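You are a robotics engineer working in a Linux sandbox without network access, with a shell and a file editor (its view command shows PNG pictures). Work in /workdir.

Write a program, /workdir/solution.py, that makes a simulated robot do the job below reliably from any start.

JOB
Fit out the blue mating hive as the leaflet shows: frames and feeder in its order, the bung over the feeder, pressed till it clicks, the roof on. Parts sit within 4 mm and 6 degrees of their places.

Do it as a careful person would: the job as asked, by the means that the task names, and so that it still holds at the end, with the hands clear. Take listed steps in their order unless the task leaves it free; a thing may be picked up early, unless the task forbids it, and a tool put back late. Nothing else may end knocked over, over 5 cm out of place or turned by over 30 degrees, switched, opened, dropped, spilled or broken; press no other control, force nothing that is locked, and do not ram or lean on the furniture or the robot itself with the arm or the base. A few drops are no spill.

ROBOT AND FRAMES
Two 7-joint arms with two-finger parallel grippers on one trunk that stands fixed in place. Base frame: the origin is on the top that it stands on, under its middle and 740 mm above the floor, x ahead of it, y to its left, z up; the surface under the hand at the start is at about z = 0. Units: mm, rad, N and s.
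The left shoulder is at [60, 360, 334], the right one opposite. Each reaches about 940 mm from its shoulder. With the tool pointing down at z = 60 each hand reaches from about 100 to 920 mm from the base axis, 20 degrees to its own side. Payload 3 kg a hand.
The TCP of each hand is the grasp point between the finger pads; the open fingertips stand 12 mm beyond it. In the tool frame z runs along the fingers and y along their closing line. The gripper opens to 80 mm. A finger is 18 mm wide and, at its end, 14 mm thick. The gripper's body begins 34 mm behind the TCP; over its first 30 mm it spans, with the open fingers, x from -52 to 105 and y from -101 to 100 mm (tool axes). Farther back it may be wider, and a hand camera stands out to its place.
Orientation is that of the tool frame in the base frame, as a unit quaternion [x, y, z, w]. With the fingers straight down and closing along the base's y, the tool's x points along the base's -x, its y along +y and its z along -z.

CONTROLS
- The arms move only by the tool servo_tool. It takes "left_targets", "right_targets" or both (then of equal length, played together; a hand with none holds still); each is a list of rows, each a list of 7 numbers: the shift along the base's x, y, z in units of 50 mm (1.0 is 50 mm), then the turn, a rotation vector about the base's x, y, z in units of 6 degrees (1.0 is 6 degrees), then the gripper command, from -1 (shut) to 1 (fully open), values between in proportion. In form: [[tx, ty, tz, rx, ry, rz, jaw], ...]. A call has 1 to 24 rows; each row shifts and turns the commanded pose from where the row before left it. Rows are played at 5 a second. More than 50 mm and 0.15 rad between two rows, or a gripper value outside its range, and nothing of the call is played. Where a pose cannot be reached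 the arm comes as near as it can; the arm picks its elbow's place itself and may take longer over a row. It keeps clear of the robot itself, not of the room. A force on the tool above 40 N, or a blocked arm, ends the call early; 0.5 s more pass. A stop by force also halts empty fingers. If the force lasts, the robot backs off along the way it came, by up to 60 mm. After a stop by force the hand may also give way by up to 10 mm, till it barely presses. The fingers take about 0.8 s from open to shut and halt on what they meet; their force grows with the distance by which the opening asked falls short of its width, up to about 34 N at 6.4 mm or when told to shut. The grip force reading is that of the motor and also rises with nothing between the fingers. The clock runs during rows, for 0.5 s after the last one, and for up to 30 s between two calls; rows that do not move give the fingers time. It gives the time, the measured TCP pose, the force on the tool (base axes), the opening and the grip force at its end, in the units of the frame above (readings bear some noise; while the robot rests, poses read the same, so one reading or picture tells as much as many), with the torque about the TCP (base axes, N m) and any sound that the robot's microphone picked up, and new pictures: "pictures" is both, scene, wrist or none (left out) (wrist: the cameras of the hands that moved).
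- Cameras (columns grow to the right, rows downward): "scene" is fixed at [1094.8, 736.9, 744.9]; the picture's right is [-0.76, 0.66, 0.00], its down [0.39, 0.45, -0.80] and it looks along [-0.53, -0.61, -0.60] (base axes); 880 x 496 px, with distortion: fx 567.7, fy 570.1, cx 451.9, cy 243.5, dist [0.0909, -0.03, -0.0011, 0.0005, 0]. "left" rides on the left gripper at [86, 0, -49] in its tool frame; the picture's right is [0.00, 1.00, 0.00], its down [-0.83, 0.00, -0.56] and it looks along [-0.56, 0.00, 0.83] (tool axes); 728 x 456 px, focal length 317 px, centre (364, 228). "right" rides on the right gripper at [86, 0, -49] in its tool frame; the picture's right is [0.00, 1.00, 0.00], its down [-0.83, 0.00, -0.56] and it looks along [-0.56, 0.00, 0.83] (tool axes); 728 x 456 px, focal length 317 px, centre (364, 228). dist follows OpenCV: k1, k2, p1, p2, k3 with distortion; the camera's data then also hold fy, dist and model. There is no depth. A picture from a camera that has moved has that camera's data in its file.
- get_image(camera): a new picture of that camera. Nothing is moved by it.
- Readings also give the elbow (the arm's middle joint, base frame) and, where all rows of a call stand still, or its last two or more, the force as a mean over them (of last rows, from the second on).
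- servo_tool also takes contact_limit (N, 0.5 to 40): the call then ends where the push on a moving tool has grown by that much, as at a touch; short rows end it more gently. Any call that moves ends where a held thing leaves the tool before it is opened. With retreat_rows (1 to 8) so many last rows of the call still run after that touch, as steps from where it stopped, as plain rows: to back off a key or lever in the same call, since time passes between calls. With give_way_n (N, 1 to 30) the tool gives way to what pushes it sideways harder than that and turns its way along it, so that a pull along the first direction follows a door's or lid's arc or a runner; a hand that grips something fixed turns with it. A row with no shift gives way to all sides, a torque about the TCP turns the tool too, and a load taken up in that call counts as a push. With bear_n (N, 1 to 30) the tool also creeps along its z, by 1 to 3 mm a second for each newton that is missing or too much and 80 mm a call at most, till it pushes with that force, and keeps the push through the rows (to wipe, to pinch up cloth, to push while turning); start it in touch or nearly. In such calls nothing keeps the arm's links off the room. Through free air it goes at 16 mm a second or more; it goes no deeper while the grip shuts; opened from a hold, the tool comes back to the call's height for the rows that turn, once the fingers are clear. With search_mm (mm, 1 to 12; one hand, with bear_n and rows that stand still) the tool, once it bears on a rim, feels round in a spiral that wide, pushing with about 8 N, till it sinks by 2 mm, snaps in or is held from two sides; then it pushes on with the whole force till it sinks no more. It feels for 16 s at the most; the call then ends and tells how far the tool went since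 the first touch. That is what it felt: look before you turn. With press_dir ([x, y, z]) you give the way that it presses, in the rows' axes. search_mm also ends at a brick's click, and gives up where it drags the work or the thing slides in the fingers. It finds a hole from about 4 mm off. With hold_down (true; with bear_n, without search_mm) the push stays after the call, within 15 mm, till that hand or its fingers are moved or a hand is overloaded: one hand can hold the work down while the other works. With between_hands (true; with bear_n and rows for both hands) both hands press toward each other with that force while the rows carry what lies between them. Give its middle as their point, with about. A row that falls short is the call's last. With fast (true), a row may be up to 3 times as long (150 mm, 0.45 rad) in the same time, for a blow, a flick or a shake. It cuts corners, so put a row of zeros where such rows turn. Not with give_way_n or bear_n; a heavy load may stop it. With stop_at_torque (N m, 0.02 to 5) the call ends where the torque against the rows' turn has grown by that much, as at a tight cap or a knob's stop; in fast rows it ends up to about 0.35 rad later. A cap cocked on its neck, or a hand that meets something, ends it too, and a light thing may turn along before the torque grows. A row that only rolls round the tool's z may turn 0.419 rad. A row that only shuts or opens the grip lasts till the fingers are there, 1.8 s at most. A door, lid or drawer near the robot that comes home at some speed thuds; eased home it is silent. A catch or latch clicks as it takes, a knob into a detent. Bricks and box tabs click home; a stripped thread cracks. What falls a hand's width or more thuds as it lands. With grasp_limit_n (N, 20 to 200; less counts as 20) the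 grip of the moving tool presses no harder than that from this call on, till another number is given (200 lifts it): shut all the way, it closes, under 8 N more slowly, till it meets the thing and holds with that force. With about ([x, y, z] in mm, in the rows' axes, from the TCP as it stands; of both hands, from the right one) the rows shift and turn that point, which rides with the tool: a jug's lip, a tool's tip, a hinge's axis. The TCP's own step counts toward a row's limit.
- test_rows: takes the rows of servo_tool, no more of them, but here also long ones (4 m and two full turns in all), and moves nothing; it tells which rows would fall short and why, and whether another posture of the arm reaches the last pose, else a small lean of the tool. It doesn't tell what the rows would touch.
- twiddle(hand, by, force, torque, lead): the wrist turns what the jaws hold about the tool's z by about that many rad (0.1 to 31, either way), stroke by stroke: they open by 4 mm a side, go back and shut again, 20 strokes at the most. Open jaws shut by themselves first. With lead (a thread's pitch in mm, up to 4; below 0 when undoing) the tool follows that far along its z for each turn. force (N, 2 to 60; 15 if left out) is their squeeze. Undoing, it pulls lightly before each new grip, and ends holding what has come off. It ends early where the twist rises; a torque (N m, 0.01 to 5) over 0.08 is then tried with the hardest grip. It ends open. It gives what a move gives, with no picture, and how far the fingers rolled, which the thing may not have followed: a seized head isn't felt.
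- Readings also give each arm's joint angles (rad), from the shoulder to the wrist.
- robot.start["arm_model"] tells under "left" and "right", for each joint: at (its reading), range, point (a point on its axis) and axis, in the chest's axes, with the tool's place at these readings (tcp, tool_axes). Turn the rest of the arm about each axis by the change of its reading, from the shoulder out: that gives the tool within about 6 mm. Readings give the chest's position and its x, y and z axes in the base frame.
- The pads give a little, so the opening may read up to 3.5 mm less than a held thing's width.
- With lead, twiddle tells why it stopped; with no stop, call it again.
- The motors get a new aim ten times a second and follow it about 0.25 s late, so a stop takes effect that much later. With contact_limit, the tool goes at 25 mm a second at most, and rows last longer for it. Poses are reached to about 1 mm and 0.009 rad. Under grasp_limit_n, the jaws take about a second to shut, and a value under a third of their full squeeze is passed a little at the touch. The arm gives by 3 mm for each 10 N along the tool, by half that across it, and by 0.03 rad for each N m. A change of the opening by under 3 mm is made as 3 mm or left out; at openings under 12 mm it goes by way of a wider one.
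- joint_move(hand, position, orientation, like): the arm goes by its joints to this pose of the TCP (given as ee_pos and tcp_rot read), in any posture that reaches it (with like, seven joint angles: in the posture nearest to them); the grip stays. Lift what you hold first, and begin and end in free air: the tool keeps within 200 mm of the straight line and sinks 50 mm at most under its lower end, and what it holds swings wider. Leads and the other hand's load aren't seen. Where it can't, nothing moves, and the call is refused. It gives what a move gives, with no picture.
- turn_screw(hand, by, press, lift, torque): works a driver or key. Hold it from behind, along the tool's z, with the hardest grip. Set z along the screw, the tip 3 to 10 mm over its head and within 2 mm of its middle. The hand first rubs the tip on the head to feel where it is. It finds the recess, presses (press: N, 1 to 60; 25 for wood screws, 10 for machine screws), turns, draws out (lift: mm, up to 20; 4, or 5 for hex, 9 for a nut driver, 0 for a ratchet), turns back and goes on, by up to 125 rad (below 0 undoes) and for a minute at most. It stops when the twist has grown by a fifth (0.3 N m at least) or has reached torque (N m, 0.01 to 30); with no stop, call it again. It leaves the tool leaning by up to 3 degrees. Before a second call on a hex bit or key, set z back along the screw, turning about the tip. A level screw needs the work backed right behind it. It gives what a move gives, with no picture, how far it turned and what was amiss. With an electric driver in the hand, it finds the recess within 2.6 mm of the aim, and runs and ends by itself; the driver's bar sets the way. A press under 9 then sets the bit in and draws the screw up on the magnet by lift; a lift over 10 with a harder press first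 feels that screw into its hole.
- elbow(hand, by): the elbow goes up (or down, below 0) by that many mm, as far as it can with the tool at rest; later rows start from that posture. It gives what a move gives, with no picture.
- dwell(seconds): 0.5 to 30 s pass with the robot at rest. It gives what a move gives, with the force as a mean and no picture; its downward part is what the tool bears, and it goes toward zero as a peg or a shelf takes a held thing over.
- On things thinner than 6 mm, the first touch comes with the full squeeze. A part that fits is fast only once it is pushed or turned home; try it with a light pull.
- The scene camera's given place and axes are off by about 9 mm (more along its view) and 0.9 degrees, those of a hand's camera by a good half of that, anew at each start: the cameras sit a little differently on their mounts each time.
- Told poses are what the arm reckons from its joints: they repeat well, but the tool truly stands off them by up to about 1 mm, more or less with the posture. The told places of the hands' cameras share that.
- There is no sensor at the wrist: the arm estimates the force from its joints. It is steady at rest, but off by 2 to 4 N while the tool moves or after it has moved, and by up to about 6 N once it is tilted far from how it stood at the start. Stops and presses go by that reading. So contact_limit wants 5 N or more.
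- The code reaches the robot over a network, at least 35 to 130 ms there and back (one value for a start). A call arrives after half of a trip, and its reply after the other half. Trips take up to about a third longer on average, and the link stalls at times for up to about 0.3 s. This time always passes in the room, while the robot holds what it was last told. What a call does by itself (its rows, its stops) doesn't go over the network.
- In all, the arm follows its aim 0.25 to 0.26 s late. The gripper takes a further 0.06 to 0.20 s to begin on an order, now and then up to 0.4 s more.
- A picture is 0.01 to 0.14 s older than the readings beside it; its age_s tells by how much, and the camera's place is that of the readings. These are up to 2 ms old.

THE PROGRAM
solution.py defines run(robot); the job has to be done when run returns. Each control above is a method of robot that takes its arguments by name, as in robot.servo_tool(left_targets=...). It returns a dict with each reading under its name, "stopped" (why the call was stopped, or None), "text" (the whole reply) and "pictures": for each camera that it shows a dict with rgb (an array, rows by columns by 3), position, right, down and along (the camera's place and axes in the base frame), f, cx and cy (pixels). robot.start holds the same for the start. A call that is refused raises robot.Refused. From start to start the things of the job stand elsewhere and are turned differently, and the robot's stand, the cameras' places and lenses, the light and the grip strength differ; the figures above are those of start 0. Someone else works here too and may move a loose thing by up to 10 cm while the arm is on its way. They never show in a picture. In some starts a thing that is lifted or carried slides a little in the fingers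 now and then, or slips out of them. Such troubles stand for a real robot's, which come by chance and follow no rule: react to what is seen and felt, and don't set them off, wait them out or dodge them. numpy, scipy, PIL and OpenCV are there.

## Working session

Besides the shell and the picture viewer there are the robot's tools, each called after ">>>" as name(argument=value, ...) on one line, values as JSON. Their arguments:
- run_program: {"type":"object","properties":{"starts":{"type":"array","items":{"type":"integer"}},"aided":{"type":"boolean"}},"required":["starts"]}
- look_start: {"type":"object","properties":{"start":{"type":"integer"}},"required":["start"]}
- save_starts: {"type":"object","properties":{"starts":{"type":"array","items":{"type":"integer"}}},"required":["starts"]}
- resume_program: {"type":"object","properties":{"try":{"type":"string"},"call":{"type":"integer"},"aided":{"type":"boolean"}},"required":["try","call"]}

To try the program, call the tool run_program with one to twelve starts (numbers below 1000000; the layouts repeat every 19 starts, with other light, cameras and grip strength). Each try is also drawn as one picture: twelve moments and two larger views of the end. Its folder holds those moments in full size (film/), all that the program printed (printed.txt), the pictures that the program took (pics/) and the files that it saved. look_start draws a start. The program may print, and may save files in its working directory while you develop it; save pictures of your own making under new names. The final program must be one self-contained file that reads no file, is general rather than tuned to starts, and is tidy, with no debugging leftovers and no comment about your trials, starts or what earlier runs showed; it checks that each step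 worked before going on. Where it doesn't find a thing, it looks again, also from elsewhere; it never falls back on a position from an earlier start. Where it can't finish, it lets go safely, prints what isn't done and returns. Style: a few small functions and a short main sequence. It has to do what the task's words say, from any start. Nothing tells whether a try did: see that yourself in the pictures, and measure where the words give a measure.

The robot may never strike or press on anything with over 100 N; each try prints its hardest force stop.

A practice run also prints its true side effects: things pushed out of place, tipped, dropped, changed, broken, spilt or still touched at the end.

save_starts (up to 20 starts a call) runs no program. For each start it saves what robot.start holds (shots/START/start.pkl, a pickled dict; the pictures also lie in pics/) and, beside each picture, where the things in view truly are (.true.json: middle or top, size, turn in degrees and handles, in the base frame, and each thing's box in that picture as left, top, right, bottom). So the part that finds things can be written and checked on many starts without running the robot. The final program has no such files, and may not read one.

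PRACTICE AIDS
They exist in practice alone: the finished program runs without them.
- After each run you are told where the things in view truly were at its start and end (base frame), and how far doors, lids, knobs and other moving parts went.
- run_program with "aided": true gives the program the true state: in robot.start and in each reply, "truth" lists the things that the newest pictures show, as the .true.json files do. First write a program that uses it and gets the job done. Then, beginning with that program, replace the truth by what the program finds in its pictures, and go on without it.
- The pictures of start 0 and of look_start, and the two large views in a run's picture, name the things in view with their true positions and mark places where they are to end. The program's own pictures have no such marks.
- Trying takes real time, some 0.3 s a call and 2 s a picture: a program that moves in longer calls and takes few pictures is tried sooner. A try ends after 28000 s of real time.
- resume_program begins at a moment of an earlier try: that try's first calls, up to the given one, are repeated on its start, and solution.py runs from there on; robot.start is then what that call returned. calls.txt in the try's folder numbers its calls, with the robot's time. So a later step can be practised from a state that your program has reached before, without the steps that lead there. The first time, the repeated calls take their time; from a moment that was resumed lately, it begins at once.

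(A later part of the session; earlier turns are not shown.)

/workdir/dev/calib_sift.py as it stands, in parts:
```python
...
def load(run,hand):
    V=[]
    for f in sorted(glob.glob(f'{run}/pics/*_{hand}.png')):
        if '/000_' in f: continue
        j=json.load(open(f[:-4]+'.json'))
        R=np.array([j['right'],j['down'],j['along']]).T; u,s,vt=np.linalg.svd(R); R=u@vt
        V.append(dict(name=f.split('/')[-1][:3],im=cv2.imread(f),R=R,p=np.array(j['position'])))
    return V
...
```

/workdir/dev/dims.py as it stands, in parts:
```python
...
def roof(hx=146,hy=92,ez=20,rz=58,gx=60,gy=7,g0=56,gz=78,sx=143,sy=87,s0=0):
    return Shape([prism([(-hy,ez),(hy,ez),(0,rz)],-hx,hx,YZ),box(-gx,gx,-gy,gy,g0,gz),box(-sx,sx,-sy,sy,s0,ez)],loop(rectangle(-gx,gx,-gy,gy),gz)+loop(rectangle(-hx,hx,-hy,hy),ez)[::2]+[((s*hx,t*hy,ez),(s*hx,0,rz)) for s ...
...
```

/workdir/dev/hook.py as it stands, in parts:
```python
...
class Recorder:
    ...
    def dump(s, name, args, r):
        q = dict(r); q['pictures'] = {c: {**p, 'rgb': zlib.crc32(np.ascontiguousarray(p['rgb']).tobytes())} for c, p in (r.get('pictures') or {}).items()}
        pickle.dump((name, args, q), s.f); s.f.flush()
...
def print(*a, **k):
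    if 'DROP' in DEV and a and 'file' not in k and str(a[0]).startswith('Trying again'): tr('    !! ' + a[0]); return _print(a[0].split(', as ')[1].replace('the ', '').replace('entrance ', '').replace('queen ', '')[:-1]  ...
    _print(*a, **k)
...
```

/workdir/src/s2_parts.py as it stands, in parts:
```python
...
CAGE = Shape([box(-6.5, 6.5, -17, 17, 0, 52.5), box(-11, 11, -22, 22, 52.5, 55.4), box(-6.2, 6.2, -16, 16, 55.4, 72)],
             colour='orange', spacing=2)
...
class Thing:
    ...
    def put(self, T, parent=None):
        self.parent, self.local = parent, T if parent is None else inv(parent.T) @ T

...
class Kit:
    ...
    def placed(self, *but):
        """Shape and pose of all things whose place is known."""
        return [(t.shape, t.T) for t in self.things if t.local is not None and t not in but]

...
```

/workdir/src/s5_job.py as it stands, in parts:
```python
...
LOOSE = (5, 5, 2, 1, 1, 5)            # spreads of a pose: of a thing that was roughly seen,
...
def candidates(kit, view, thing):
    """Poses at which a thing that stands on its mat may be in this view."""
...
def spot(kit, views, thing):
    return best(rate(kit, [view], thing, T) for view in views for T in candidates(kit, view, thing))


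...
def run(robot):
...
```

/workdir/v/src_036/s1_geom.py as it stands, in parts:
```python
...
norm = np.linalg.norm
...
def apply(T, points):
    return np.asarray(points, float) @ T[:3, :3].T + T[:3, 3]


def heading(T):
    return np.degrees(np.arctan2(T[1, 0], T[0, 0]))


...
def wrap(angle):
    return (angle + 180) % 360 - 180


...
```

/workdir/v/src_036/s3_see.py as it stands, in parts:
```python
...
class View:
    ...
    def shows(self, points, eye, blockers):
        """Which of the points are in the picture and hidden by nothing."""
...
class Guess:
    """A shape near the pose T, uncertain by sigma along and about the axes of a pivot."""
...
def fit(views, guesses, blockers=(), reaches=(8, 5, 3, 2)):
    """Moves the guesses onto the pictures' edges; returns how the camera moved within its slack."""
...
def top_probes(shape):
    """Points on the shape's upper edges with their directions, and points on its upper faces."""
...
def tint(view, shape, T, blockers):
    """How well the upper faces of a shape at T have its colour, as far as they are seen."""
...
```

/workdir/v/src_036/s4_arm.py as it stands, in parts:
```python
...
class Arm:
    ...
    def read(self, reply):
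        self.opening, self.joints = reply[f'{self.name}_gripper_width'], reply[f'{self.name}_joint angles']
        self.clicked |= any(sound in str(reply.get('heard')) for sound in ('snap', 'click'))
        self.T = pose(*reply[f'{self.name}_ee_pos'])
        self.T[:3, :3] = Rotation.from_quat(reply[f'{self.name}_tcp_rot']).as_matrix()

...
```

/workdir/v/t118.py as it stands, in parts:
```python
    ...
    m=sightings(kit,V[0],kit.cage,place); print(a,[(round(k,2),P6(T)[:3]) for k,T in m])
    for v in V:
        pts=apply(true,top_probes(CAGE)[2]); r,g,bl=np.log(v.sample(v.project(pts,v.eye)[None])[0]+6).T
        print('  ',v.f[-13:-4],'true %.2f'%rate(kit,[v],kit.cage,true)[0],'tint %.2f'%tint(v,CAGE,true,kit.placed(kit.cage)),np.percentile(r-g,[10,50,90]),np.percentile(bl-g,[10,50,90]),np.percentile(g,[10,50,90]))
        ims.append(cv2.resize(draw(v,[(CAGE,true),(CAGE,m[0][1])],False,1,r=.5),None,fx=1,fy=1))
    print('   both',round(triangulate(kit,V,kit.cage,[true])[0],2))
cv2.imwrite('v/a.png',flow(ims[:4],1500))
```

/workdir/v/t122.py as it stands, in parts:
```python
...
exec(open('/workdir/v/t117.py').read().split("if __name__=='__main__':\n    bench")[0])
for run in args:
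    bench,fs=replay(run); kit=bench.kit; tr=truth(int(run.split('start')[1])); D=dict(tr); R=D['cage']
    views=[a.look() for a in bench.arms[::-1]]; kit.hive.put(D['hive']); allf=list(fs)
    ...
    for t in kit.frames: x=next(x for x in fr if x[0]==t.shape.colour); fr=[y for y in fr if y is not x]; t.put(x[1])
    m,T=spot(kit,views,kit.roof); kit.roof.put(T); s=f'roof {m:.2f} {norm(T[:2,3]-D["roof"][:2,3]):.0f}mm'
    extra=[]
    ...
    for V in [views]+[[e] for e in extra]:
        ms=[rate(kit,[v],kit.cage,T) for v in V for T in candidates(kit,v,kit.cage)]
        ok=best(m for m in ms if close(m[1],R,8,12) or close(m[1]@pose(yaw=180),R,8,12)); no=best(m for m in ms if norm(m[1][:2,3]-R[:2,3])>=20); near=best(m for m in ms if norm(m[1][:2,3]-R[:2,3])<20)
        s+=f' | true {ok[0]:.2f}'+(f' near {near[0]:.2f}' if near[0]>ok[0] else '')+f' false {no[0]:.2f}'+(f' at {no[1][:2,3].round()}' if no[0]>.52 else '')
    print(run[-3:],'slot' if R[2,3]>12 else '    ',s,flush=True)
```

```bash
cd /workdir; export OMP_NUM_THREADS=1; python3 - <<'E'
s=open('v/t122.py').read()
a=s.index("        ms=[rate"); b=s.index("    print(run[-3:]")
s=s[:a]+'''        for v in V:
            for T in candidates(kit,v,kit.cage):
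                B=kit.placed(kit.cage); g=Guess(CAGE,T,LOOSE); fit([v],[g],B,(5,3,2)); pr=apply(g.T,top_probes(CAGE)[0])
                sh=v.shows(pr,v.eye,B).mean(); ti=tint(v,CAGE,g.T,B); mark=g.support*(1+ti)/2*min(1,.5+.6*sh)
                F.append((int(run[-3:]),int(run[:3]),0 if V is views else 1+extra.index(v),norm(g.T[:2,3]-R[:2,3]),abs(wrap(2*(heading(g.T)-heading(R))))/2,mark,g.support,g.clarity,ti,sh,g.sought,*g.T[:2,3]))
    pickle.dump(np.array(F),open(f'v/feat{args[0]}.pkl','wb'))
'''
s=s.replace("for run in args:","F=[]\nfor run in args:").replace("m,T=spot(kit,views,kit.roof); kit.roof.put(T); s=f'roof {m:.2f} {norm(T[:2,3]-D[\"roof\"][:2,3]):.0f}mm'","kit.roof.put(D['roof'])")
open('v/t123.py','w').write(s)
E
rm -f v/feat*.pkl; (timeout 200 python3 v/t123.py 036_start226 036_start24{1,2,3,4,5,6,7,8,9} 036_start25{0,2} 032_start21{2,3,4,5,6,7} & timeout 200 python3 v/t123.py 033_start2{26,24,25,27,28,29,30,31,32,33,34,40} 032_start2{18,19,20,21,22,23}; wait)
cat > v/t124.py <<'E'
import numpy as np,glob,pickle,cv2
F=np.vstack([pickle.load(open(f,'rb')) for f in glob.glob('v/feat*.pkl')]); np.set_printoptions(suppress=True,linewidth=200,precision=2)
tr=(F[:,3]<8)&(F[:,4]<12); fa=F[:,3]>20
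print('start run view dist dyaw mark support clarity tint shown sought x y'); 
T=F[tr]; keys=sorted({tuple(r[:3]) for r in T}); Tb=np.array([max((r for r in T if tuple(r[:3])==k),key=lambda r:r[5]) for k in keys])
print('true, lowest clarity'); print(Tb[np.argsort(Tb[:,7])][:16]); print('clarity pct',np.percentile(Tb[:,7],[25,50,75]),'sought',np.percentile(Tb[:,10],[0,10,50]))
N=F[fa&(F[:,5]>.5)]; print('false',len(N),'highest clarity'); print(N[np.argsort(-N[:,7])][:16]); print('highest mark'); print(N[np.argsort(-N[:,5])][:12])
E
python3 v/t124.py
```

```text
start run view dist dyaw mark support clarity tint shown sought x y
true, lowest clarity
[[ 214.     32.      1.      0.31    0.      0.      0.      0.      0.      0.      0.    567.88  -49.29]
 [ 215.     32.      1.      0.91    0.      0.      0.      0.      0.      0.      0.    578.66  -29.16]
 [ 214.     32.      3.      0.31    0.      0.      0.      0.      0.      0.      0.    567.88  -49.29]
 [ 214.     32.      2.      0.31    0.      0.      0.      0.      0.      0.      0.    567.88  -49.29]
 [ 215.     32.      3.      0.91    0.      0.      0.      0.      0.      0.      0.    578.66  -29.16]
 [ 215.     32.      2.      0.91    0.      0.      0.      0.      0.      0.      0.    578.66  -29.16]
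 [ 227.     33.      1.      0.15    0.      0.      0.      0.      0.      0.      0.    548.95  -36.86]
 [ 225.     33.      1.      0.77    0.      0.      0.      0.      0.      0.      0.    582.51 -244.41]
 [ 225.     33.      2.      0.77    0.      0.      0.      0.      0.      0.      0.    582.51 -244.41]
 [ 227.     33.      2.      0.15    0.      0.      0.      0.      0.      0.      0.    548.95  -36.86]
 [ 234.     33.      2.      0.91    0.      0.      0.      0.      0.      0.      0.    578.66  -29.16]
 [ 234.     33.      3.      0.91    0.      0.      0.      0.      0.      0.      0.    578.66  -29.16]
 [ 233.     33.      3.      0.31    0.      0.      0.      0.      0.      0.      0.    567.88  -49.29]
 [ 233.     33.      1.      0.31    0.      0.      0.      0.      0.      0.      0.    567.88  -49.29]
 [ 233.     33.      2.      0.31    0.      0.      0.      0.      0.      0.      0.    567.88  -49.29]
 [ 227.     33.      3.      0.15    0.      0.      0.      0.      0.      0.      0.    548.95  -36.86]]
clarity pct [0.   0.37 0.5 ] sought [ 0.  0. 75.]
false 172 highest clarity
[[  243.      36.       0.     438.43    72.64     0.56     0.61     0.38     0.86     1.     127.     303.23  -299.97]
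 [  215.      32.       3.     776.49    85.01     0.59     0.62     0.37     0.91     1.     133.     509.12   743.34]
 [  234.      33.       3.     775.33    85.28     0.61     0.65     0.35     0.88     1.     123.     507.65   742.04]
 [  219.      32.       3.     708.17    25.87     0.54     0.55     0.31     0.97     1.     148.     610.44  -724.97]
 [  213.      32.       3.     895.69    56.14     0.56     0.57     0.3      0.97     1.     143.     503.39   737.68]
 [  229.      33.       0.     755.59    34.93     0.57     0.63     0.29     0.81     0.86   165.     622.8   -756.53]
 [  219.      32.       3.    1082.12     7.69     0.52     0.6      0.27     0.73     1.     161.     681.13 -1097.76]
 [  220.      32.       2.     751.87    28.98     0.59     0.72     0.27     0.63     1.      93.     396.8    495.07]
 [  219.      32.       2.     714.56    17.4      0.52     0.61     0.26     0.71     0.96    83.     442.14   673.24]
 [  219.      32.       0.      40.45    15.87     0.52     0.71     0.26     0.48     0.87    90.     619.88    22.82]
 [  220.      32.       2.     746.29    30.44     0.53     0.65     0.25     0.63     1.     108.     406.51   492.49]
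 [  220.      32.       2.     738.09    28.73     0.58     0.69     0.24     0.67     1.     118.     422.58   489.09]
 [  214.      32.       3.     731.75     2.07     0.64     0.78     0.24     0.63     1.      73.     371.93   656.  ]
 [  228.      33.       0.     388.13    85.52     0.58     0.68     0.24     0.72     1.      94.     618.53  -585.01]
 [  226.      36.       0.     575.18     6.68     0.62     0.64     0.23     0.93     0.85   153.     355.73   255.45]
 [  220.      32.       2.     727.22    29.78     0.51     0.62     0.23     0.65     1.     124.     441.67   483.51]]
highest mark
[[ 244.     36.      0.    488.32    8.17    0.85    0.88    0.22    0.94    1.     60.    432.76  219.63]
 [ 244.     36.      0.    499.76    7.44    0.77    0.77    0.05    1.      1.     72.    397.31  218.98]
 [ 217.     32.      0.    792.23   52.63    0.74    0.74    0.06    1.      0.95  171.    316.85 -723.36]
 [ 222.     32.      0.    754.66   33.06    0.73    0.73    0.09    1.      1.    177.    321.1  -711.5 ]
 [ 250.     36.      0.    750.91   85.6     0.71    0.71    0.06    1.      0.98  154.    317.56 -712.88]
 [ 244.     36.      0.    467.68    1.53    0.7     0.88    0.2     0.99    0.49   47.    433.88  198.27]
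 [ 244.     36.      0.    486.04   78.94    0.7     0.83    0.14    0.78    0.74   73.    443.37  220.55]
 [ 226.     36.      0.    510.66   63.15    0.69    0.78    0.09    0.77    1.     77.    416.44  214.64]
 [ 217.     32.      0.    781.5    54.5     0.68    0.68    0.08    1.      0.84  149.    403.91 -740.45]
 [ 229.     33.      0.    766.3    68.58    0.68    0.73    0.08    0.84    0.9   149.    409.12 -734.17]
 [ 242.     36.      0.    772.5    84.15    0.67    0.67    0.07    1.      0.9   151.    426.44 -720.53]
 [ 214.     32.      3.    724.23    5.11    0.67    0.8     0.19    0.67    1.     99.    400.87  655.68]]
```

```bash
cd /workdir; export OMP_NUM_THREADS=1; cat >> v/t124.py <<'E'
print('=====')
Tb=Tb[Tb[:,5]>.3]; print(Tb[np.argsort(Tb[:,7])][:14]); print(np.percentile(Tb[:,7],[10,25,50,75]),len(Tb))
for name,fn in (('none',lambda c:1+0*c),('c/.3',lambda c:np.minimum(1,c/.3)),('c/.36',lambda c:np.minimum(1,c/.36)),('.4+1.8c',lambda c:np.minimum(1,.4+1.8*c))):
    m=F[:,5]*fn(F[:,7]); wins=lose=miss=0; L=[]
    for k in sorted({tuple(r[:3]) for r in F if r[2]==0}):
        s=(F[:,:3]==k).all(1); a=m[s&(F[:,3]<20)].max(initial=0); b=m[s&fa].max(initial=0)
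        if a>b and a>.45: wins+=1
        else: L.append((int(k[0]),round(float(a),2),round(float(b),2)))
    print(name,'overview wins',wins,L,'max false %.2f'%m[fa].max())
E
python3 v/t124.py | sed -n '/=====/,$p'
```

```text
=====
[[ 244.     36.      1.      1.4     0.33    0.84    0.84    0.19    1.      1.     53.    581.71 -245.54]
 [ 249.     36.      0.      1.99    0.7     0.49    0.79    0.27    0.24    1.    122.    650.23 -332.56]
 [ 215.     32.      0.      0.66    0.69    0.91    0.91    0.28    1.      1.     73.    578.35  -30.11]
 [ 252.     36.      0.      1.55    0.27    0.86    0.86    0.29    1.      1.     74.    568.76  -47.65]
 [ 226.     36.      0.      1.62    0.63    0.59    0.87    0.33    0.36    1.    118.    642.34 -243.09]
 [ 226.     33.      0.      1.69    0.54    0.58    0.89    0.33    0.3     1.    118.    642.63 -243.57]
 [ 220.     32.      0.      0.53    0.46    0.73    0.83    0.34    0.76    1.    132.    643.53 -214.76]
 [ 225.     33.      3.      1.12    0.51    0.84    0.84    0.34    1.      1.     74.    582.35 -244.09]
 [ 234.     33.      0.      1.19    0.85    0.86    0.86    0.35    1.      1.     73.    579.46  -28.91]
 [ 245.     36.      0.      1.82    0.43    0.56    0.87    0.35    0.29    1.    116.    641.38 -242.22]
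 [ 214.     32.      0.      1.99    0.26    0.87    0.89    0.37    0.97    1.     65.    568.56  -47.09]
 [ 225.     33.      0.      1.1     0.68    0.62    0.86    0.38    0.45    1.     71.    582.51 -245.98]
 [ 230.     33.      0.      2.42    1.94    0.75    0.75    0.38    0.99    1.    137.    651.39 -331.37]
 [ 221.     32.      0.      0.93    1.1     0.7     0.83    0.43    0.69    1.    153.    662.63   17.68]]
[0.33 0.38 0.47 0.52] 45
none overview wins 29 [(226, 0.59, 0.63), (226, 0.59, 0.69), (228, 0.0, 0.58), (242, 0.66, 0.67), (244, 0.72, 0.85), (245, 0.6, 0.64), (247, 0.0, 0.49)] max false 0.85
c/.3 overview wins 33 [(228, 0.0, 0.46), (247, 0.0, 0.36), (249, 0.45, 0.49)] max false 0.63
c/.36 overview wins 33 [(228, 0.0, 0.38), (247, 0.0, 0.3), (249, 0.37, 0.49)] max false 0.60
.4+1.8c overview wins 33 [(228, 0.0, 0.48), (247, 0.0, 0.37), (249, 0.44, 0.49)] max false 0.68
```

```bash
cd /workdir; diff -r src v/src_036; grep -n "def rate" -A32 src/s5_job.py
```

```text
diff -r src/s5_job.py v/src_036/s5_job.py
71,73d70
<     if thing is kit.cage:    # wood and comb look much like it, so only its slot in the stand and free places count
<         found = search(view, CAGE, thing.floor, view.area, thing.turn, 40)
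<         return [kit.stand.T @ pose(40, 0, 14, 90), *(T for T in found if kit.room(T[None, :3, 3], thing) > 14)]
113d109
<     found += candidates(kit, view, part) if part.peg else []
215c211
<     for thing in (kit.stand, kit.frames[-1], kit.roof, *kit.parts):
---
>     for thing in (kit.stand, kit.frames[-1], *kit.parts):
54:def rate(kit, views, thing, T, sigma=LOOSE, reaches=(5, 3, 2)):
55-    """Fits a thing near the pose T; gives a mark from 0 to 1 and the fitted pose."""
56-    (shape, lie), blockers = thing.form(T), kit.placed(thing)
57-    guess = Guess(shape, T @ inv(lie), sigma)
58-    fit(views, [guess], blockers, reaches)
59-    if any(norm(at[:3, 3] - guess.T[:3, 3]) < 20 and other.colour == shape.colour for other, at in blockers):
60-        return 0, T
61-    probes = apply(guess.T, top_probes(shape)[0])
62-    looks = [(1 + tint(view, shape, guess.T, blockers)) / 2
63-             * min(1, .5 + .6 * view.shows(probes, view.eye, blockers).mean()) for view in views]
64-    return guess.support * np.mean(looks), guess.T @ lie
65-
66-
67-def candidates(kit, view, thing):
68-    """Poses at which a thing that stands on its mat may be in this view."""
69-    if thing in kit.frames[:-1]:
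70-        return [kit.frames[-1].T @ pose(40 * k) for k in range(-5, 6)]
71-    if thing is kit.cage:    # wood and comb look much like it, so only its slot in the stand and free places count
72-        found = search(view, CAGE, thing.floor, view.area, thing.turn, 40)
73-        return [kit.stand.T @ pose(40, 0, 14, 90), *(T for T in found if kit.room(T[None, :3, 3], thing) > 14)]
74-    heights = [thing.floor + error for error in ((0, -12, 12) if view.slack[0] > 1 else (0,))]
75-    found = [T for z in heights for T in search(view, thing.shape, z, view.area, thing.turn, 5)]
76-    if thing is kit.stand:
77-        for T in search(view, BUNG, kit.bung.floor, view.area, 1, 3):
78-            found += search(view, STAND, 0, T[:2, 3:] + (-60, 60), 360, 2)
79-    if thing in (kit.stand, kit.crown):
80-        found += [T @ pose(yaw=180) for T in found]
81-    if thing is kit.bung:
82-        found.append(kit.stand.T @ pose(-50, 0, thing.floor))
83-    return found
84-
85-
86-def spot(kit, views, thing):
```

```bash
cd /workdir; cat src/s5_job.py
```

```text
# ---------------------------------------------------------------- finding things

LOOSE = (5, 5, 2, 1, 1, 5)            # spreads of a pose: of a thing that was roughly seen,
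ASKEW = (5, 5, 4, 7, 7, 5)            # of one that may lean on something,
STANDING = (8, 8, .2, .05, .05, 3)    # of the hive on the table,
KNOWN = (2, 2, .6, .12, .12, .8)      # of a thing that was seen from near by,
PLACED = (1.5, 1, 1.5, 1, 1, 3)       # of a part that was let go in its host,
HELD = (1.5, .1, 1, .15, 1, .12)      # and of a part between the fingers, in the tool's axes
NEAR, FAR = (8, 5, 3, 2), (22, 14, 8, 5, 3, 2)
LOOKOUTS = [(x, y, 470) for x in (540, 400) for y in (150, 520, -250)]


class Bench:
    """Both arms and the kit. One arm works at a time; the other waits at its side."""

    def __init__(self, robot):
        self.arms = [Arm(robot, 'left'), Arm(robot, 'right')]
        self.kit = Kit()

    def park(self, arm):
        """Takes a hand aside in a wide arc, on which the upper arm stays upright and clear of the leaflet."""
        if not close(arm.T, arm.home, 30, 30):
            arm.travel(arm.post(0, 520), self.kit)
            arm.travel(arm.home, self.kit)

    def send(self, arm, goal):
        """Takes an empty hand to a pose; an arm that was parked or is twisted first gets its usual posture."""
        self.park(self.arms[arm is self.arms[0]])
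        if close(arm.T, arm.home, 30, 30) or abs(arm.joints[0]) > 1.7:
            arm.travel(arm.post(0, np.clip(norm(goal[:2, 3] - arm.shoulder[:2]), 400, 550)), self.kit)
            arm.untwist()
        arm.travel(goal, self.kit)

    def look(self, arm, poses):
        """A view from the first of these poses that is easy to reach, or from as near to it as the hand gets."""
        arm.set_opening(80)
        with suppress(Setback):
            self.send(arm, max(poses, key=lambda T: min(arm.ease(T), 20)))
        return arm.look()

    def look_down(self, x, y, distance=380, arm=None):
        """A view of a place on the table from above."""
        arm = arm or self.arms[int(y < -60)]
        angles = product((30, 15, 0), (0, -60 * arm.side))
        return self.look(arm, [arm.aimed((x, y, 0), distance, yaw, lean) for lean, yaw in angles])


def best(marked):
    return max(marked, key=lambda pair: pair[0], default=(0, None))


def rate(kit, views, thing, T, sigma=LOOSE, reaches=(5, 3, 2)):
    """Fits a thing near the pose T; gives a mark from 0 to 1 and the fitted pose."""
    (shape, lie), blockers = thing.form(T), kit.placed(thing)
    guess = Guess(shape, T @ inv(lie), sigma)
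    fit(views, [guess], blockers, reaches)
    if any(norm(at[:3, 3] - guess.T[:3, 3]) < 20 and other.colour == shape.colour for other, at in blockers):
        return 0, T
    probes = apply(guess.T, top_probes(shape)[0])
    looks = [(1 + tint(view, shape, guess.T, blockers)) / 2
             * min(1, .5 + .6 * view.shows(probes, view.eye, blockers).mean()) for view in views]
    return guess.support * np.mean(looks), guess.T @ lie


def candidates(kit, view, thing):
    """Poses at which a thing that stands on its mat may be in this view."""
    if thing in kit.frames[:-1]:
        return [kit.frames[-1].T @ pose(40 * k) for k in range(-5, 6)]
    if thing is kit.cage:    # wood and comb look much like it, so only its slot in the stand and free places count
        found = search(view, CAGE, thing.floor, view.area, thing.turn, 40)
        return [kit.stand.T @ pose(40, 0, 14, 90), *(T for T in found if kit.room(T[None, :3, 3], thing) > 14)]
    heights = [thing.floor + error for error in ((0, -12, 12) if view.slack[0] > 1 else (0,))]
    found = [T for z in heights for T in search(view, thing.shape, z, view.area, thing.turn, 5)]
    if thing is kit.stand:
        for T in search(view, BUNG, kit.bung.floor, view.area, 1, 3):
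            found += search(view, STAND, 0, T[:2, 3:] + (-60, 60), 360, 2)
    if thing in (kit.stand, kit.crown):
        found += [T @ pose(yaw=180) for T in found]
    if thing is kit.bung:
        found.append(kit.stand.T @ pose(-50, 0, thing.floor))
    return found


def spot(kit, views, thing):
    return best(rate(kit, [view], thing, T) for view in views for T in candidates(kit, view, thing))


def look_again(bench, T):
    """A view of a place from one side."""
    x, y = T[:2, 3]
    return bench.look_down(x, y + 110 * np.sign(y - 200), 360)


def find(bench, thing, views):
    """Finds a thing in the given views or from other places; a doubtful match gets a closer look."""
    for views in chain([views], ([bench.look_down(*place)] for place in LOOKOUTS)):
        mark, T = spot(bench.kit, views, thing)
        if .45 < mark < .74:
            again, other = spot(bench.kit, [look_again(bench, T)], thing)
            mark, T = (mark + again) / 2 + .12 if again and close(T, other, 6, 360) else again, other
        if mark > .66:
            return thing.put(T)
    raise Setback(f'the {thing.name} is not to be seen')


def sightings(kit, view, part, place):
    """The best matches for a part that may lie in any way, on the table or on things, about a place."""
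    area = np.reshape(place[:2], (2, 1)) + (-200, 200)
    found = [part.T, part.flat(), *(part.outside(seat, 0) for seat in part.seats())]
    found += search(view, part.shape, part.floor, area, part.turn, 4)
    found += candidates(kit, view, part) if part.peg else []
    for (shape, lie), ground in product(part.forms(), (5, 60, 158)):
        turn = part.turn if shape is part.shape else 360
        found += [T @ lie for T in search(view, shape, ground - shape.corners[:, 2].min(), area, turn, 3)]
    if part is kit.crown:
        found += [T @ pose(yaw=180) for T in found]
    matches = sorted((rate(kit, [view], part, T) for T in found), key=lambda match: -match[0])
    of_each_form = {part.form(T)[0]: (mark, T) for mark, T in matches[:2:-1]}
    return [*matches[:3], *of_each_form.values()]


def triangulate(kit, views, part, starts):
    """Fits a part in views from two sides, which tell how high it lies and how it leans."""
    mark, T = best(rate(kit, views, part, T, LOOSE, reaches) for T in starts for reaches in (NEAR, FAR))
    mark, middle = mark + .04, part.shape.middle
    starts = [*starts, T @ pose(*middle, pitch=180) @ pose(*-middle)]
    for _ in range(2):
        pivot = pose(*apply(T, middle))
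        tipped = [pivot @ pose(pitch=pitch, roll=roll) @ inv(pivot) @ T
                  for pitch, roll in ((0, 0), (18, 0), (-18, 0), (0, 18), (0, -18))]
        mark, T = best([(mark, T), *(rate(kit, views, part, T, ASKEW, (12, *NEAR)) for T in [*tipped, *starts])])
        starts = []
    return mark, T


def track_down(bench, part):
    """Finds a part that was moved or has fallen: where it was last known to be, else all over the table."""
    for place, enough in zip([part.T[:2, 3], *LOOKOUTS], chain([.65], repeat(.73))):
        first = bench.look_down(*place)
        matches = sightings(bench.kit, first, part, place)
        mark, T = matches[0]
        if mark > .4:
            second = look_again(bench, T)
            matches += sightings(bench.kit, second, part, T[:2, 3])
            mark, T = triangulate(bench.kit, [first, second], part, [T for _, T in matches])
        if mark > enough:
            part.astray = False
            return part.put(unspun(T) if part.turn == 1 else T)
    raise Setback(f'the {part.name} is not to be seen')


def measure(kit, view, thing, starts, sigma=LOOSE):
    """Fits a thing that is expected near one of these poses; gives the share of its edges found and the pose."""
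    fits, shifts = [], [(0, 0, NEAR), (0, 0, FAR), (7, 0, NEAR), (-7, 0, NEAR), (0, 7, NEAR), (0, -7, NEAR)]
    for (x, y, reaches), T in product(shifts, starts):
        guess = Guess(thing.shape, pose(x, y) @ T, sigma, pose(*T[:3, 3]))
        fit([view], [guess], kit.placed(thing), reaches)
        fits.append((guess.support + guess.clarity - np.hypot(x, y) / 70, guess))
        if guess.support > .85 and len(fits) > len(starts):
            break
    guess = best(fits)[1]
    return guess.support, guess.T


def refresh(bench, thing, arm=None):
    """Measures a thing that lies flat anew."""
    view = bench.look_down(*thing.T[:2, 3], 420, arm)
    support, T = measure(bench.kit, view, thing, [thing.flat()], STANDING)
    if support > .65:
        thing.put(T)
    else:
        find(bench, thing, [view])


def calibrate(bench, arm, overview):
    """Measures how the camera truly sits on the hand, from views of the hive from several sides."""
    hive, views = bench.kit.hive, [overview]
    middle = apply(hive.T, [0, 0, 100])
    for turn, wish in ((90, 0), (0, 25), (-90, -5)):
        yaw = arm.easy_yaw(middle) + turn * arm.side
        leans = sorted(range(-25, 45, 5), key=lambda lean: abs(lean - wish))
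        views.append(bench.look(arm, [arm.aimed(middle, 320, yaw, lean) for lean in leans]))

    def trial(offset, turn):
        mount = arm.mount @ pose(z=offset[2])
        for view in views:
            view.eye = view.tool @ mount
        guess = Guess(hive.shape, pose(*hive.T[:2, 3] + offset[:2], hive.floor, heading(hive.T) + turn), STANDING)
        mount = mount @ fit(views, [guess], reaches=(16, 10, 6, 4, 3, 2))
        return 2 * guess.found - guess.sought, (guess, mount)

    spread = np.diag([9, 9, 14])
    for offsets in ([(0, 0, 0)], [*spread, *-spread], [*spread, *-spread]):
        guess, arm.mount = best(trial(offset, turn) for offset in offsets for turn in (0, 180))[1]
        hive.put(guess.T)
        if guess.support > .85:
            break
    if guess.support < .7:
        raise Setback(f'the {arm.name} camera could not be calibrated')
    overview.eye = overview.tool @ arm.mount
    arm.slack = overview.slack = (.5, .15)


def survey(bench):
    """Calibrates both cameras and finds all things."""
    kit, views = bench.kit, []
    for arm, y in zip(bench.arms[::-1], (-230, 340)):
        arm.travel(arm.aimed((510, y, 0), 540, 0, 30), kit)
        views.append(arm.look())
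    find(bench, kit.hive, views)
    for arm, view in zip(bench.arms[::-1], views):
        calibrate(bench, arm, view)
    for thing in (kit.stand, kit.frames[-1], kit.roof, *kit.parts):
        if thing.local is None:
            find(bench, thing, views)
    x, y, _ = apply(kit.slide.T, SLIDE.middle)
    kit.mat = np.array([np.clip(x, 595, 615), y])
    for frame in kit.frames:
        kit.things.append(Thing('rack', RACK_BAY, 0, 180))
        kit.things[-1].put(frame.T)


# ---------------------------------------------------------------- taking and putting

def room_about(kit, part, points):
    """How far points keep from other things. Over a fallen part the hand leans far, so it also shuns the leaflet."""
    return min(kit.room(points, part), 30 if part.upright() else (points @ (1, 0, .33)).min() - 340)


def hand_room(kit, part, handle, T):
    """How much room the hand has at this pose; the fingers need less than its body."""
    body, tips = apply(T, HAND.points), apply(T, finger_points(handle.opening))
    return min(room_about(kit, part, body), kit.room(tips, part) + 8, body[:, 2].min() - 10, tilt(T) - 115)


def canted(angle):
    """A sideways tilt of the tool about its pads."""
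    return pose(z=8) @ pose(roll=angle) @ pose(z=-8)


def levelled(T):
    """The tool turned so that it closes along a level line; a part that leans sideways follows the fingers."""
    return T @ canted(tool_angles(T)[2])


def plan(bench, part, handles, goals):
    """The best way to take a part to one of the goals, each a list of poses: (arm, handle, hold, cant), its index."""
    kit, choices = bench.kit, []
    handles = [handle for handle in handles if (handle.fallen or part.shape) is part.form(part.T)[0]]
    for handle, (dislike, hold) in ((handle, hold) for handle in handles for hold in handle.holds()):
        starts = {cant: levelled(part.T @ hold) @ canted(cant) for cant in handle.cants}
        rooms = {cant: hand_room(kit, part, handle, T) for cant, T in starts.items()}
        cant = max(rooms, key=lambda cant: min(rooms[cant], 7) - abs(cant) / 20)
        start = starts[cant]
        free = rooms[cant] > (0 if handle.fallen else 3) and part.shape.gap(part.T, apply(start, HAND.points)) > 2
        for k, goal in enumerate(goals if free else []):
            room = min(rooms[cant], *(hand_room(kit, part, handle, T @ hold) for T in goal))
            way = step_between(part.T, goal[0])
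            for arm in bench.arms if room > -4 else []:
                poses = start, raised(start, 60), *(T @ hold for T in goal)
                ease = min(min(arm.ease(T), 2 * room_about(kit, part, arm.wrist(T)) - 12) for T in poses)
                mark = 2 * min(room, 14) + min(ease, 30) - dislike - (norm(way[:2]) + norm(way[3:])) / 30
                if ease > 0:
                    choices.append((mark + 5 * (arm.side > 0), ((arm, handle, hold, canted(cant)), k)))
    return best(choices)[1]


def confirm(bench, arm, part):
    """Measures a part from close by; tells whether it is about where it was expected."""
    view, expected = arm.look(), part.T
    starts = [expected, part.flat()] if part.upright() else [expected]
    support, T = measure(bench.kit, view, part, starts)
    if support < .7:
        support, T = best([(support + .05, T), measure(bench.kit, view, part, starts, ASKEW)])
    if support < .6:
        track_down(bench, part)
        return False
    part.put(T @ pose(yaw=heading(inv(T) @ expected)) if part.turn == 1 else T)
    return close(expected, part.T, 12, 8)


def reach_down(arm, grasp):
    """Lowers the open fingers; tells whether they got there. Fingertips near the ground may land on a mat's edge."""
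    grasp = raised(grasp, max(0, 2 - apply(grasp, finger_points(arm.opening))[:, 2].min()))
    arm.move(raised(grasp, 35))
    return arm.feel(grasp, 5) < (11 if 0 < arm.handle.tips[2] < 3 else 3)


def take(bench, part, arm, handle, hold, cant):
    """Takes a part and lifts it; tells False where it has been moved."""
    arm.handle, arm.clicked = handle, False
    arm.set_opening(handle.opening)
    bench.send(arm, raised(levelled(part.T @ hold) @ cant, 60))
    if not confirm(bench, arm, part):
        return False
    grasp = levelled(part.T @ hold) @ cant
    handle.misses += 1
    if not any(reach_down(arm, grasp @ pose(y=aside)) for aside in (0, 1.5, -1.5)):
        arm.move(raised(arm.T, 50))
        raise Setback(f'something is in the way of the {part.name}')
    arm.fingers(0)
    if abs(arm.opening - handle.width + .5) > 2.5:
        let_go(arm)
        raise Setback(f'the fingers missed the {part.name}')
    if part.home is None or handle.fallen or part.T[2, 3] < part.floor + 25:
        part.home = part.T
    arm.load, handle.misses = part, 0
    part.put(arm.T @ centred(inv(arm.T @ inv(cant)) @ part.T, hold), arm)
    arm.follow([raised(arm.T, 5), *arm.line(raised(arm.T, 10), raised(levelled(arm.T), 24), 15, 6)])
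    return True


def centred(grip, hold):
    """The part's pose in the tool's axes once the fingers have shut and squared it."""
    x, _, z, _, pitch, _ = step_between(np.eye(4), grip @ hold)
    return pose(x, 0, z, pitch=pitch) @ inv(hold)


def release(arm):
    if arm.load:
        arm.load.put(arm.load.T)
        arm.load = None
    arm.fingers(arm.handle.opening)


def let_go(arm):
    """Opens the fingers and lifts the hand off the part."""
    release(arm)
    arm.move(raised(arm.T, 60) @ pose(z=-10))


def detour(kit, part, goal):
    """Poses on a part's way to a goal: the hive is turned far out, where it is clear of the leaflet."""
    return [pose(470 - T[0, 3], 0, 60) @ T for T in (part.T, goal) if part is kit.hive]


def set_down(bench, arm, part, goal):
    """Stands the held part at a pose, or on what it meets there."""
    via = [T @ inv(part.local) for T in detour(bench.kit, part, goal)]
    for aside in (0, 5, -5):    # a frame may land on a rail of its rack
        target = goal @ pose(y=aside) @ inv(part.local)
        arm.travel(raised(target, 25 + part.droop - min(0, part.shape.corners[:, 2].min())), bench.kit, *via)
        above = arm.feel(raised(target, -1), 2.5, 7)
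        if above < 60:
            break
    if part.droop and above > 6:    # it hangs nose down, and lies flat as it is drawn backward
        arm.feel(pose(*goal[:3, 1] * -above) @ target, 2, 15)
    let_go(arm)


def shift(bench, part, *choices):
    """Lays a part at one of the poses in the first of these lists that has one within reach."""
    for _ in range(3):
        plans = ((plan(bench, part, part.handles, [[T, *detour(bench.kit, part, T)] for T in goals]), goals)
                 for goals in choices)
        (grip, k), goals = next((found for found in plans if found[0]), ((None, None), None))
        if not grip:
            break
        if take(bench, part, *grip):
            return set_down(bench, grip[0], part, goals[k])
    raise NoRoom(f'the {part.name} cannot be taken')


def free_places(kit, part, turn, yaws):
    """Poses for a part that is turned like this: on the slide's mat or, while that is taken, on the crown board."""
    spots = [(*kit.mat + (0, aside), 10) for aside in (0, 45, 90)]
    if part is not kit.slide and kit.slide.parent is None:
        spots = apply(kit.crown.T, [(-85, 0, 8), (75, 0, 8)])
    poses = (pose(*spot, yaw) @ part.shape.lying(turn) for spot, yaw in product(spots, yaws))
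    return [T for T in poses if kit.room(apply(raised(T, 8), part.shape.points), part) > 5]


def stand_up(bench, part):
    """Takes a part to a free place: upright, or from its back on its side, or where room is short as it lies."""
    lie = part.form(part.T)[1]
    turn = (90 if tilt(lie) > 120 else 0) - tilt(lie)
    turned = (free_places(bench.kit, part, pose(pitch=turn + rest) @ lie, range(0, 360, 30)) for rest in (0, 15))
    moved = (free_places(bench.kit, part, lie, yaws) for yaws in ((0, -45, -90), range(45, 226, 45)))
    shift(bench, part, *turned, *moved)
    track_down(bench, part)


# ---------------------------------------------------------------- fitting

NUDGES = [(0, 0, 0), *(sign * np.array(nudge) for nudge in ((.5, .8, 1), (0, 2.5, 2), (-1, 1.2, .5), (0, 5, 0))
                       for sign in (1, -1))]


def measure_lengthwise(kit, arm, view, frame):
    """Fits a held frame from several guesses, as the edges at its bar's end look much like others."""
    fits = []
    for ahead in range(-6, 7, 2):
        guess = Guess(frame.shape, frame.T @ pose(y=ahead), HELD, arm.T)
        fit([view], [guess], kit.placed(frame), (12, *NEAR))
        fits.append((guess.support + 2 * guess.clarity - abs(ahead) / 100, guess.T))
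    frame.put(best(fits)[1], arm)


def line_up(kit, arm, part):
    """Measures the held part and its host in one picture; tells whether the host is where it was."""
    view, trials = arm.look(), []
    if part in kit.frames:
        measure_lengthwise(kit, arm, view, part)
    for sunk, looser in ((0, 1), (3, 1.5), (6, 1.5), (0, 4)):
        held = Guess(part.shape, raised(part.T, -sunk), np.multiply(HELD, looser), arm.T)
        host = Guess(part.host.shape, part.host.flat(), np.multiply(KNOWN, (looser, looser, 1, 1, 1, looser)))
        fit([view], [held, host], kit.placed(part, part.host), FAR if looser > 2 else (12, *NEAR))
        trials.append((held.support + host.support - looser / 25, (held, host)))
        if min(held.support, host.support) > .78:
            break
    held, host = best(trials)[1]
    if held.support < .53:
        arm.move(raised(arm.T, 40))
        raise Setback(f'the {part.name} has shifted in the fingers')
    part.put(held.T, arm)
    if host.support > .55:
        part.host.put(host.T, part.host.parent)
    return host.support > .55 or host.sought < 30


def enter_corner_first(arm, part, seat):
    """Lowers one corner of a snug board into its host, draws it into the host's corner and levels it."""
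    corner = pose(*part.shape.corners.max(0)[:2])
    steps = (-3, 13, 2, 4), (-3, 3, 2, 4), (2.5, 3, 2, 4), (2.5, 3, 0, 4), (2.5, 3, 0, 0), (1, -1, 0, 0)
    poses = [part.outside(seat, height) @ corner @ pose(aside, aside, 0, 0, pitch, -roll) @ inv(part.local @ corner)
             for aside, height, pitch, roll in steps]
    arm.move(poses[0])
    arm.play([T for A, B in pairwise(poses) for T in [*arm.line(A, B, 2.5, 1), B]], contact_limit=14)


def enter_straight(arm, part, seat, nudge):
    """Moves the part in along its way, aside by the nudge; a peg that meets the rim feels round for its hole."""
    def target(distance):
        aside = part.host.T[:3, :3] @ (nudge * (1 - np.abs(part.way)))
        return pose(*aside) @ part.outside(seat, distance) @ inv(part.local)

    arm.move(target(part.stops[1] - 3))
    arm.feel(target(max(part.depth - 8, part.short, 1)), 1.8, 8)
    if part.peg and part.distance(seat) > part.depth - 3:
        arm.play([arm.T] * 3, bear_n=8, search_mm=3, press_dir=[0, 0, -1])
        return
    for force in (9, 12):
        if part.short + 1.5 < part.distance(seat) < part.depth - 3:
            arm.feel(target(part.short - .5), 4 if part.depth > 30 else 1.5, force)


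def insert(kit, arm, part, seat):
    """Brings the held part to its seat; where it is blocked, it backs off and lines up anew."""
    far, near = part.stops
    arm.travel(part.outside(seat, far) @ inv(part.local), kit)
    for nudge in NUDGES if line_up(kit, arm, part) else []:
        arm.move(part.outside(seat, near) @ inv(part.local), 20)
        line_up(kit, arm, part)
        if part is kit.crown:
            enter_corner_first(arm, part, seat)
        else:
            enter_straight(arm, part, seat, nudge)
        if arm.clicked or part.distance(seat) < part.short + (2.5 if part.short else 4.5):
            return
    arm.move(part.outside(seat, far) @ inv(part.local), 20)
    raise Setback(f'the {part.name} does not find its seat')


def press(arm, bung, seat):
    """Presses the held bung down and lets go of it; tells whether it clicked."""
    arm.play([arm.T] * 8, bear_n=30, press_dir=[0, 0, -1])
    for step in (1, 2):
        if not arm.clicked:
            arm.play(arm.line(arm.T, raised(arm.T, -16), step))
    with suppress(Setback):    # after a press the hand ends lower than it aims
        let_go(arm)
    if arm.clicked:
        bung.put(bung.outside(seat, 0), bung.host)
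    return arm.clicked


def push_home(bench, part, arm=None):
    """Pushes the end of a part's handle with the shut fingertips."""
    touch = raised(tool(0, part.shape.corners[:, 1].min() - 12, 2.5, 90, part.handles[0].leans[0]), 15)
    start = part.outside(part.seat, part.distance(part.seat) + 8) @ touch
    if arm:
        release(arm)
        arm.move(start)
    else:
        arm = max(bench.arms, key=lambda arm: arm.ease(start))
        bench.send(arm, start)
    arm.fingers(0)
    arm.feel(part.outside(part.seat, -1) @ touch, 2, 12)
    arm.move(pose(*part.host.T[:3, :3] @ part.way * 10) @ arm.T)
    arm.move(raised(arm.T, 60))
    return seated(bench.kit, arm, part, part.seat)


def seated(kit, arm, part, seat):
    """Looks whether the part sits in its seat, and notes where it is."""
    view, guesses = arm.look(), []
    for distance in (0, 5, 10):
        own, host = Guess(part.shape, part.outside(seat, distance), PLACED), Guess(part.host.shape, part.host.T, KNOWN)
        fit([view], [own, host], kit.placed(part, part.host))
        guesses.append((own.support + own.clarity - distance / 100, (own, host)))
    own, host = best(guesses)[1]
    part.put(own.T)
    if own.support < .55:
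        raise Setback(f'the {part.name} is not seen in its place')
    if host.support > .55:
        part.host.put(host.T, part.host.parent)
    return part.settle(3 if host.support > .55 else 8)


def lay_block_aside(bench):
    block, crown = bench.kit.block, bench.kit.crown
    if crown.shape.gap(crown.T, block.T[None, :3, 3]) > 10:
        refresh(bench, crown)
        shift(bench, block, free_places(bench.kit, block, block.form(block.T)[1], [90]))


def front_room(kit, T):
    """How much room the slide and the hand that fits the block have before the hive at this pose."""
    block = kit.block
    needed = np.vstack([LANE, apply(block.seat @ pose(y=-block.short) @ block.hold(), HAND.points)])
    return kit.room(apply(T, needed), kit.hive, block, kit.slide)


def move_hive(bench):
    """Stands the hive on the freest bare place near by, its front outward; a slide that lies too near goes first."""
    kit = bench.kit
    hive, y = kit.hive, kit.hive.T[1, 3]

    def taken_up_by(part):
        return apply(part.T, np.vstack([part.shape.points, apply(next(part.handles[1].holds())[1], HAND.points)]))

    if taken_up_by(kit.slide)[:, 0].min() < 490:
        with suppress(NoRoom):
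            shift(bench, kit.slide, free_places(kit, kit.slide, pose(), (45, 90)))
    views = [bench.look_down(450, y + side, 450) for side in (-150, 120)]
    covered = covered_table(views, kit.placed(), ((270, 540), (y - 290, y + 290)))
    hands = np.vstack([taken_up_by(kit.slide), taken_up_by(kit.block),
                       *(apply(frame.T @ frame.hold(), finger_points(24)) for frame in kit.frames)])

    def free(T):
        room = min(front_room(kit, T) + 8, 3 * HIVE_BULK.gap(T, covered) - 6,
                   kit.room(apply(T, HIVE_BULK.corners), hive))
        return min(room, HIVE_BULK.gap(T, hands)) + 2 * min(room, 0) - norm(T[:2, 3] - (400, y)) / 100

    spots = list(product(range(360, 421, 5), y + np.arange(-120, 121, 4)))
    shift(bench, hive, *([max((pose(*spot, 0, yaw) for spot in spots), key=free)] for yaw in (90, 73, 107)))
    refresh(bench, hive)


def clear_front(bench):
    """Makes room for the slide: the block on the crown board, the hive's front turned outward and far enough back."""
    kit = bench.kit
    with suppress(NoRoom):
        lay_block_aside(bench)
    roomy = front_room(kit, kit.hive.T) > -4 and all(plan(bench, p, p.handles, [[p.T]]) for p in (kit.slide, kit.block))
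    if abs(wrap(heading(kit.hive.T) - 90)) > 20 or not roomy and kit.hive.home is None:
        move_hive(bench)
    if BLOCK.gap(kit.block.T, apply(kit.hive.T, LANE)) < 5:
        lay_block_aside(bench)


def plan_fitting(bench, part):
    goals = [[part.outside(seat, d) for d in (part.stops[0], part.short)] for seat in part.seats()]
    return plan(bench, part, part.handles[:1], goals)


def make_ready(bench, part):
    """Lays a part on the slide's mat, turned so that it can be taken with the hold that fits it in."""
    now, places = part.T, []
    for T in free_places(bench.kit, part, pose(), range(0, 181, 15)):
        part.put(T)
        if plan_fitting(bench, part):
            places.append(T)
    part.put(now)
    shift(bench, part, places)


def install(bench, part):
    """Takes a part to its seat and tells whether it sits there; False also where it was only made ready."""
    kit = bench.kit
    if part is not kit.bung and part.settle():
        return True
    if not part.upright():
        return stand_up(bench, part)
    if part.short:
        distance = part.distance(part.seat)
        if distance < part.depth - 3 and close(part.T, part.outside(part.seat, distance), 5, 8):
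            return push_home(bench, part)
    if part is kit.slide:
        clear_front(bench)
    choice = plan_fitting(bench, part)
    if not choice and part.short:
        return make_ready(bench, part)
    if not choice and part.peg:
        return stand_up(bench, part)
    if not choice:
        raise NoRoom(f'the {part.name} cannot be taken')
    grip, k = choice
    arm, seat = grip[0], part.seats()[k]
    if part is kit.roof:
        refresh(bench, kit.hive, arm)
    if not take(bench, part, *grip):
        return False
    insert(kit, arm, part, seat)
    if part.short:
        return push_home(bench, part, arm)
    if part is kit.bung:
        return press(arm, part, seat)
    let_go(arm)
    return seated(kit, arm, part, seat)


def put_back(bench):
    """Stands what the hands hold where it was taken from or, failing that, on what lies beneath it."""
    for arm in bench.arms:
        if arm.load:
            with suppress(Setback):
                set_down(bench, arm, arm.load, arm.load.home)
        if arm.load:
            arm.feel(raised(arm.T, 15 - arm.T[2, 3]), 4, 7)
            let_go(arm)


def attempt(bench, part):
    """Installs a part; after a setback it looks for the hive and the part again and starts anew."""
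    kit, troubles = bench.kit, Counter()
    for _ in range(10):
        try:
            if part.astray:
                put_back(bench)
                refresh(bench, kit.hive)
                for stray in filter(lambda other: other.astray, kit.parts[::-1]):
                    track_down(bench, stray)
            if install(bench, part):
                return
        except Setback as trouble:
            troubles[str(trouble)] += 1
            if troubles[str(trouble)] > 3:
                raise
            print(f'Trying again, as {trouble}.')
            part.astray = True
    raise Setback(f'the {part.name} would not go into its place')


def run(robot):
    bench = Bench(robot)
    to_do = list(bench.kit.parts)
    try:
        survey(bench)
        while to_do:
            attempt(bench, to_do[0])
            to_do.pop(0)
    except (Setback, robot.Refused) as trouble:
        print(f'Stopped, as {trouble}. Not fitted:', ', '.join(part.name for part in to_do))
    with suppress(Setback, robot.Refused):
        put_back(bench)
        for arm in bench.arms:
            bench.park(arm)
```

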